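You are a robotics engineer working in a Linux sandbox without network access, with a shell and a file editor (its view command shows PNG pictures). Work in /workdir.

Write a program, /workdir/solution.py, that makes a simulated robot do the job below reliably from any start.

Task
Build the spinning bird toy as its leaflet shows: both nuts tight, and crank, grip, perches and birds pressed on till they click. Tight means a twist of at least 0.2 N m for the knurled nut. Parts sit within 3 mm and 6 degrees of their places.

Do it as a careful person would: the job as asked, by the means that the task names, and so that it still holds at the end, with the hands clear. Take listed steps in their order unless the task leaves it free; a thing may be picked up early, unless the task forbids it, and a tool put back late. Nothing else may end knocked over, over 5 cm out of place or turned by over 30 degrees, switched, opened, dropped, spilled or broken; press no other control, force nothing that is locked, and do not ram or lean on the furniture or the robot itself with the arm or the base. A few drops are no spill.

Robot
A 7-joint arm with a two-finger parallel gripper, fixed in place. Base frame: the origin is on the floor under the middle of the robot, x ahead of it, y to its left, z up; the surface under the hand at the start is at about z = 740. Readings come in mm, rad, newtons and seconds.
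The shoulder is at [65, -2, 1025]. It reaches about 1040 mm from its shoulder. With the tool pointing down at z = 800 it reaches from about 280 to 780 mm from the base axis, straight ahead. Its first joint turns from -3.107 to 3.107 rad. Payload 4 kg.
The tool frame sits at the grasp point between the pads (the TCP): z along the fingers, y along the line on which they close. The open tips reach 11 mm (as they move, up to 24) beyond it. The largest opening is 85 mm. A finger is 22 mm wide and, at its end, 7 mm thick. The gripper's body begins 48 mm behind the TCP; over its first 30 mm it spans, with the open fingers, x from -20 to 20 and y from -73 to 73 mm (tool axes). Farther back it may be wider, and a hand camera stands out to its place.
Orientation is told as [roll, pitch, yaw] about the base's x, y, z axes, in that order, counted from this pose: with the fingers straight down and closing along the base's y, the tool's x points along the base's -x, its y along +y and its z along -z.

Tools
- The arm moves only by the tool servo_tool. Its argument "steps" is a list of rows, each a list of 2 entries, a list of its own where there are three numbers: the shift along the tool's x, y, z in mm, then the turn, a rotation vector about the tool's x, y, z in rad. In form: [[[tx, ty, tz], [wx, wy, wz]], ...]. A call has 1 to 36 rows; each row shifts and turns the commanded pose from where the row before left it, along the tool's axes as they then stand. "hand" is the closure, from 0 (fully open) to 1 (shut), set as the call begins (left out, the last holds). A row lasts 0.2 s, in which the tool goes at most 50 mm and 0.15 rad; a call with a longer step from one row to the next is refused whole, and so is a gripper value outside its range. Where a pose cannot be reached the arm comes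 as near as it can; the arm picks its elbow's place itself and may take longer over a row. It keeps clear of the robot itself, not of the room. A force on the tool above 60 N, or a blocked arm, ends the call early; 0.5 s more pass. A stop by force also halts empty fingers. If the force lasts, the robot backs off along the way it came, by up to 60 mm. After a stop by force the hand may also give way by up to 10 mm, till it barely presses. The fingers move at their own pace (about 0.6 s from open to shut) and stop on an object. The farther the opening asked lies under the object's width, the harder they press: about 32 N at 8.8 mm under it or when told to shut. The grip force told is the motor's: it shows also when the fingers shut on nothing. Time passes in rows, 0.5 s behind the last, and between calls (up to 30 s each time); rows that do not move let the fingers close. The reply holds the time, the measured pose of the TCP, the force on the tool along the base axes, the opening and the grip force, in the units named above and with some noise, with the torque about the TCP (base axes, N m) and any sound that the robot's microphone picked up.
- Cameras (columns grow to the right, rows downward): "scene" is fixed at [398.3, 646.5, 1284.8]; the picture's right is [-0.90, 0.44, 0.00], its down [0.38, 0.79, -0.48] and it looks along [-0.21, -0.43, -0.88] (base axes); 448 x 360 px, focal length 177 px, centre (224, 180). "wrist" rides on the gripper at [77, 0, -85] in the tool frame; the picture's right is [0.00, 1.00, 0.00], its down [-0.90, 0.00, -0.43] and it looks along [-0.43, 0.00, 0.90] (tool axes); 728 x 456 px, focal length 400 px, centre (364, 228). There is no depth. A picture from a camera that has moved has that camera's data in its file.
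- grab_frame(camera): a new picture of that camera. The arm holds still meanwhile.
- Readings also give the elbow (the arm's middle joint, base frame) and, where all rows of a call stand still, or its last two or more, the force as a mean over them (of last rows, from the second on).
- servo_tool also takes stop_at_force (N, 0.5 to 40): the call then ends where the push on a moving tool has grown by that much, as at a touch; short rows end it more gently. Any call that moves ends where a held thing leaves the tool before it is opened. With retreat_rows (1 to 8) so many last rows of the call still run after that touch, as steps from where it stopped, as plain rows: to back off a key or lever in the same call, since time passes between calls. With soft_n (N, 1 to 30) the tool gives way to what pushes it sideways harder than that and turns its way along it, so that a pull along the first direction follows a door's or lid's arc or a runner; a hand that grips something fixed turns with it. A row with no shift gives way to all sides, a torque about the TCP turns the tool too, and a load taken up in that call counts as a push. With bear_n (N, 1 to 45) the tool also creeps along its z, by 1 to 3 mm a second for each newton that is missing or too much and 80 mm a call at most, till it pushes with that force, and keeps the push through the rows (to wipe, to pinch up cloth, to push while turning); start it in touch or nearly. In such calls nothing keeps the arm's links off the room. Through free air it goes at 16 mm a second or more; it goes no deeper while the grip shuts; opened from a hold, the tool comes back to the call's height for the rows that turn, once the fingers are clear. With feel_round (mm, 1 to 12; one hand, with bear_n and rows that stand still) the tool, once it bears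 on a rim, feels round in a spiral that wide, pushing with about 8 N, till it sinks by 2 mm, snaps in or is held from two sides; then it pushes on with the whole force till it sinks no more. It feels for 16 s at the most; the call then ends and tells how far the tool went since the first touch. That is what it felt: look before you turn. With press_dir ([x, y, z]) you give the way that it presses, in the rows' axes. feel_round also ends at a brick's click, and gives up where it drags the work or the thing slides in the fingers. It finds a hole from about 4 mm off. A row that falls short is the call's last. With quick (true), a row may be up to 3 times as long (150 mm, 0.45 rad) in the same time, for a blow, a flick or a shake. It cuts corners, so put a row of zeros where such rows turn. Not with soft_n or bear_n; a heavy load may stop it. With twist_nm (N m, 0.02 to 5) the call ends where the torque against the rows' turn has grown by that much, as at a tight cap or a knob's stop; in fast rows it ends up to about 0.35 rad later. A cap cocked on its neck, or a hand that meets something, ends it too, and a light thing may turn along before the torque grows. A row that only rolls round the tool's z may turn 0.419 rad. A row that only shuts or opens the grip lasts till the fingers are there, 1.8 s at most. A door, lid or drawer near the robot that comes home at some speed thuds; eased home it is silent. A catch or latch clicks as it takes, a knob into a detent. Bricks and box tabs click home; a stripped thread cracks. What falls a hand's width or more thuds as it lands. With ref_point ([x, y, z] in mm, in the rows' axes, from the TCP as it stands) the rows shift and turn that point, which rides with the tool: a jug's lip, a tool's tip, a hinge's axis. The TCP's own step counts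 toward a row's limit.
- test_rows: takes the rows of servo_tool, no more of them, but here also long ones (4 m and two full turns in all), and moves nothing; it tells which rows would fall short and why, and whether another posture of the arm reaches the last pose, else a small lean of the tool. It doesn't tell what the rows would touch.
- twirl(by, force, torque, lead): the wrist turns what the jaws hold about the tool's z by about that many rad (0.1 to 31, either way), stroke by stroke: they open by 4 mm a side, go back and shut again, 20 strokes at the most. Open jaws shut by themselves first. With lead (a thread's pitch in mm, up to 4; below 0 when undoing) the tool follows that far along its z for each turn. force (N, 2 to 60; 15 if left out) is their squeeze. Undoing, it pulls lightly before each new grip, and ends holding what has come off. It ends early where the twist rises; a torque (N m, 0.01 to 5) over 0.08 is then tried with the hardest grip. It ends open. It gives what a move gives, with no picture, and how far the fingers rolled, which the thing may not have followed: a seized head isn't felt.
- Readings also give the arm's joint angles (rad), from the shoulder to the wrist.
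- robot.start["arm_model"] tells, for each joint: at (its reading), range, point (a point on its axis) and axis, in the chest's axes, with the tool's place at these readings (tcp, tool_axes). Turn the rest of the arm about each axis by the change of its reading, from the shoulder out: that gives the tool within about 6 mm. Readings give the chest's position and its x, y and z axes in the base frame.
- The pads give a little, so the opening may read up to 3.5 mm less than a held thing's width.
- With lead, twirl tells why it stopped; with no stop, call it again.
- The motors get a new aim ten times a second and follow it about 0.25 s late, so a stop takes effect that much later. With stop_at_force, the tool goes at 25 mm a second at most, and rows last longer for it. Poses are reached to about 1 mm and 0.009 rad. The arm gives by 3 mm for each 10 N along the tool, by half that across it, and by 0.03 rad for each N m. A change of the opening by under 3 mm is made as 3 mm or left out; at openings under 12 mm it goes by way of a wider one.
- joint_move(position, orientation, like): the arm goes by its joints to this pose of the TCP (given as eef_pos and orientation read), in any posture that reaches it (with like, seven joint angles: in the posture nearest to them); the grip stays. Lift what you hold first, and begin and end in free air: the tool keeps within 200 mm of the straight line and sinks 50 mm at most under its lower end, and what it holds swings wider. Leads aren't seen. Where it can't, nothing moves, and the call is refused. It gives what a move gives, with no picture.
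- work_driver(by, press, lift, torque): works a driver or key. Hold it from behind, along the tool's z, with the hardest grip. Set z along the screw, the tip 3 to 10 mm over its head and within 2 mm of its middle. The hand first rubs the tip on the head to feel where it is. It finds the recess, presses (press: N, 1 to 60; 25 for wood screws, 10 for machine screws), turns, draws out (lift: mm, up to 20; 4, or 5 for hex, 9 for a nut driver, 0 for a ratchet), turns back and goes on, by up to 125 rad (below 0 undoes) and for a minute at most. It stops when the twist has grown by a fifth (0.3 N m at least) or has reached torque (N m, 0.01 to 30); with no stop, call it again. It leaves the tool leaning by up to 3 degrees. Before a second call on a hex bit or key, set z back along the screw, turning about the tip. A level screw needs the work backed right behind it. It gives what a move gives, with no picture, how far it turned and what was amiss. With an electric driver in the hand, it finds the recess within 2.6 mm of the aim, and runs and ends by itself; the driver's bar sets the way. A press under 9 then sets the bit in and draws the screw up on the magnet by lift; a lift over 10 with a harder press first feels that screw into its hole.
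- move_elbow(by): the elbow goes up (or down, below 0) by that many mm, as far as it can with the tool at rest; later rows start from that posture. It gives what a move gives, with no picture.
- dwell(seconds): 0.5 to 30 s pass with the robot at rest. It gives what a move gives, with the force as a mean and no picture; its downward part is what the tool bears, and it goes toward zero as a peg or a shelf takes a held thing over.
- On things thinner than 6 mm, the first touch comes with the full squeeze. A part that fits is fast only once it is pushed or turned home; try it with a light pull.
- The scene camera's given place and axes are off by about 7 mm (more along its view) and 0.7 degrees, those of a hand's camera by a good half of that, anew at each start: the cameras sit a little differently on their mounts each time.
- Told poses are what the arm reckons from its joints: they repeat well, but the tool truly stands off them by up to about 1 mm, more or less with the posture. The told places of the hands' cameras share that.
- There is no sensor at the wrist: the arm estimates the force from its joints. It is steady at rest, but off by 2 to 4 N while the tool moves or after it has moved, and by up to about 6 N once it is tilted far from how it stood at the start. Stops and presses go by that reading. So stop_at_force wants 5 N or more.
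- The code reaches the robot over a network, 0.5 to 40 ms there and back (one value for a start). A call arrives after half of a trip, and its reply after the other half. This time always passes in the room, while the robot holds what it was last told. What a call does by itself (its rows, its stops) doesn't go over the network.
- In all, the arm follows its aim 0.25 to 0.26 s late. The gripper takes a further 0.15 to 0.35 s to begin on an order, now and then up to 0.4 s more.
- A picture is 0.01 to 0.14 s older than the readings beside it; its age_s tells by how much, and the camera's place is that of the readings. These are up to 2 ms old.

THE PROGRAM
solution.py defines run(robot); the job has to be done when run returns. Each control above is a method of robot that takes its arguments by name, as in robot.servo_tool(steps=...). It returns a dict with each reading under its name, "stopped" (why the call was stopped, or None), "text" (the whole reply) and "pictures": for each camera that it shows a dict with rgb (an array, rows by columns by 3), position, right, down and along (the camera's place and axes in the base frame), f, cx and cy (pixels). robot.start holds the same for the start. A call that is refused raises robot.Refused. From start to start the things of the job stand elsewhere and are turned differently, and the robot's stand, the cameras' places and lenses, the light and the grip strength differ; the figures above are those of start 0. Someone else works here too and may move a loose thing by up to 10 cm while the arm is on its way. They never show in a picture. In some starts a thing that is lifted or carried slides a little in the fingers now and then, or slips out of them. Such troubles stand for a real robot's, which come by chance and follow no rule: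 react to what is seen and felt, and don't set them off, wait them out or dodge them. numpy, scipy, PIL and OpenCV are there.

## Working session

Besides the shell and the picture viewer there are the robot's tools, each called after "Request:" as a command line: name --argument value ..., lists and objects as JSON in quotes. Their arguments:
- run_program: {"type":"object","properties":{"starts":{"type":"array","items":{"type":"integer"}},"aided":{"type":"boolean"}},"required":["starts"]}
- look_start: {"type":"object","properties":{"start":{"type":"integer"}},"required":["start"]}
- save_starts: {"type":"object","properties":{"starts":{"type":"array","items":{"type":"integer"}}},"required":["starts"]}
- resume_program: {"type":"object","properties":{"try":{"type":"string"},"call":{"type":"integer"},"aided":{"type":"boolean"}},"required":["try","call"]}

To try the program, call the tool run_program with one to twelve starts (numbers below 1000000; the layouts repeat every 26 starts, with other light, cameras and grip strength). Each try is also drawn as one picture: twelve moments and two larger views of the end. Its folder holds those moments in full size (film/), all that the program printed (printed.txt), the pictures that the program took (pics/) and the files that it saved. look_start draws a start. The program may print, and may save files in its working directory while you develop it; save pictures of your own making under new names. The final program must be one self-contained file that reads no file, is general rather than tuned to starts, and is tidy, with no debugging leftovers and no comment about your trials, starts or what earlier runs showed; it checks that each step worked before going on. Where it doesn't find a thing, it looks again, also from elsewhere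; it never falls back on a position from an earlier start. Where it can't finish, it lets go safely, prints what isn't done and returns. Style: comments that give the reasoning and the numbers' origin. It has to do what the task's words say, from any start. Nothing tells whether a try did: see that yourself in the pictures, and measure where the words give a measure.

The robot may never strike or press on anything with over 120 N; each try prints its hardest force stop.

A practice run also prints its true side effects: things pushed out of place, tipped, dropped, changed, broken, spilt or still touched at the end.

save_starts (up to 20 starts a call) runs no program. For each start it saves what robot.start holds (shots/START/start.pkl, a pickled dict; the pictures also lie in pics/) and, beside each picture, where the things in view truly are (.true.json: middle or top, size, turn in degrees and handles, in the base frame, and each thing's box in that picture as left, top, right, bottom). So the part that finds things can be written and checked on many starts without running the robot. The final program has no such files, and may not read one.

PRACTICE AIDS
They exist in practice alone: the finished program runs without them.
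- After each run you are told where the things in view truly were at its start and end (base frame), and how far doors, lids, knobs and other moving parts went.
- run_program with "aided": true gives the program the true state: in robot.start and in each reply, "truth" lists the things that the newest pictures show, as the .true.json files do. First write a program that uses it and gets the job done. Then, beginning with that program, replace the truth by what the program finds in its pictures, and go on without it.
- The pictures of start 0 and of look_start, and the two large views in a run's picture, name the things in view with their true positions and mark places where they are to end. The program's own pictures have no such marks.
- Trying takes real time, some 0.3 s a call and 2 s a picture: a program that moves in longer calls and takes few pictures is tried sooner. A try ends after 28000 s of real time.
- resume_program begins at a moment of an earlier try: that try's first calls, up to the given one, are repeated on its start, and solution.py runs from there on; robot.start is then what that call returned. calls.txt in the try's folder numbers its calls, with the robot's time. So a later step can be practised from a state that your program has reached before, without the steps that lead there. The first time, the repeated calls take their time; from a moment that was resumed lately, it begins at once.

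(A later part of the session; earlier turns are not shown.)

View /workdir/v/s.png

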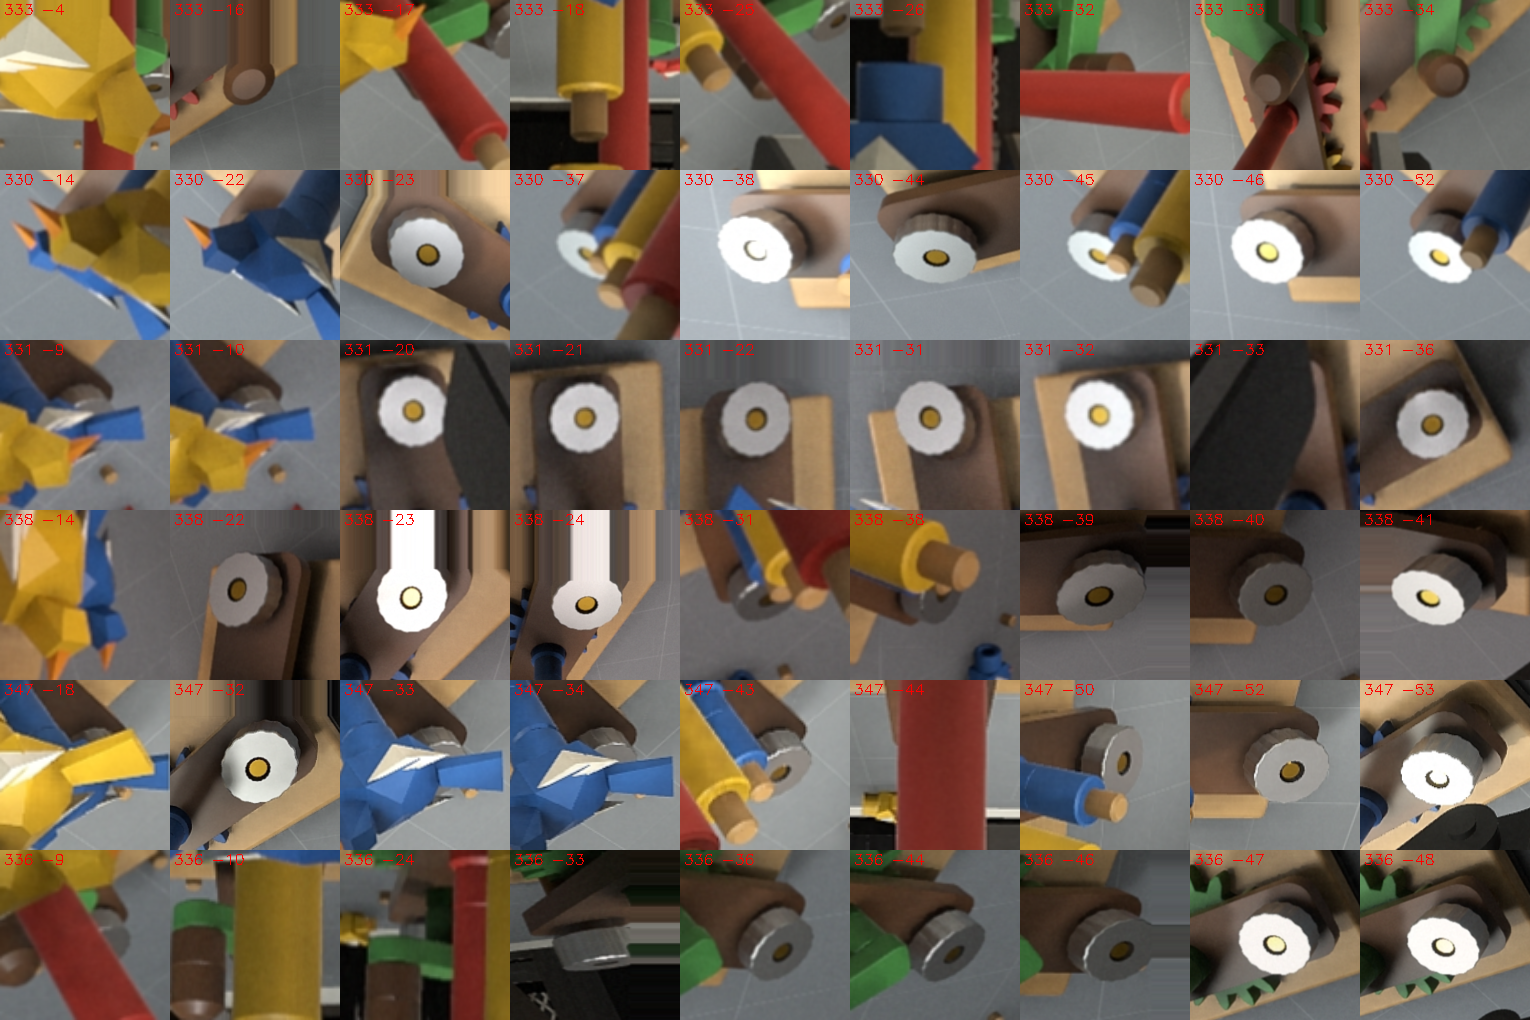

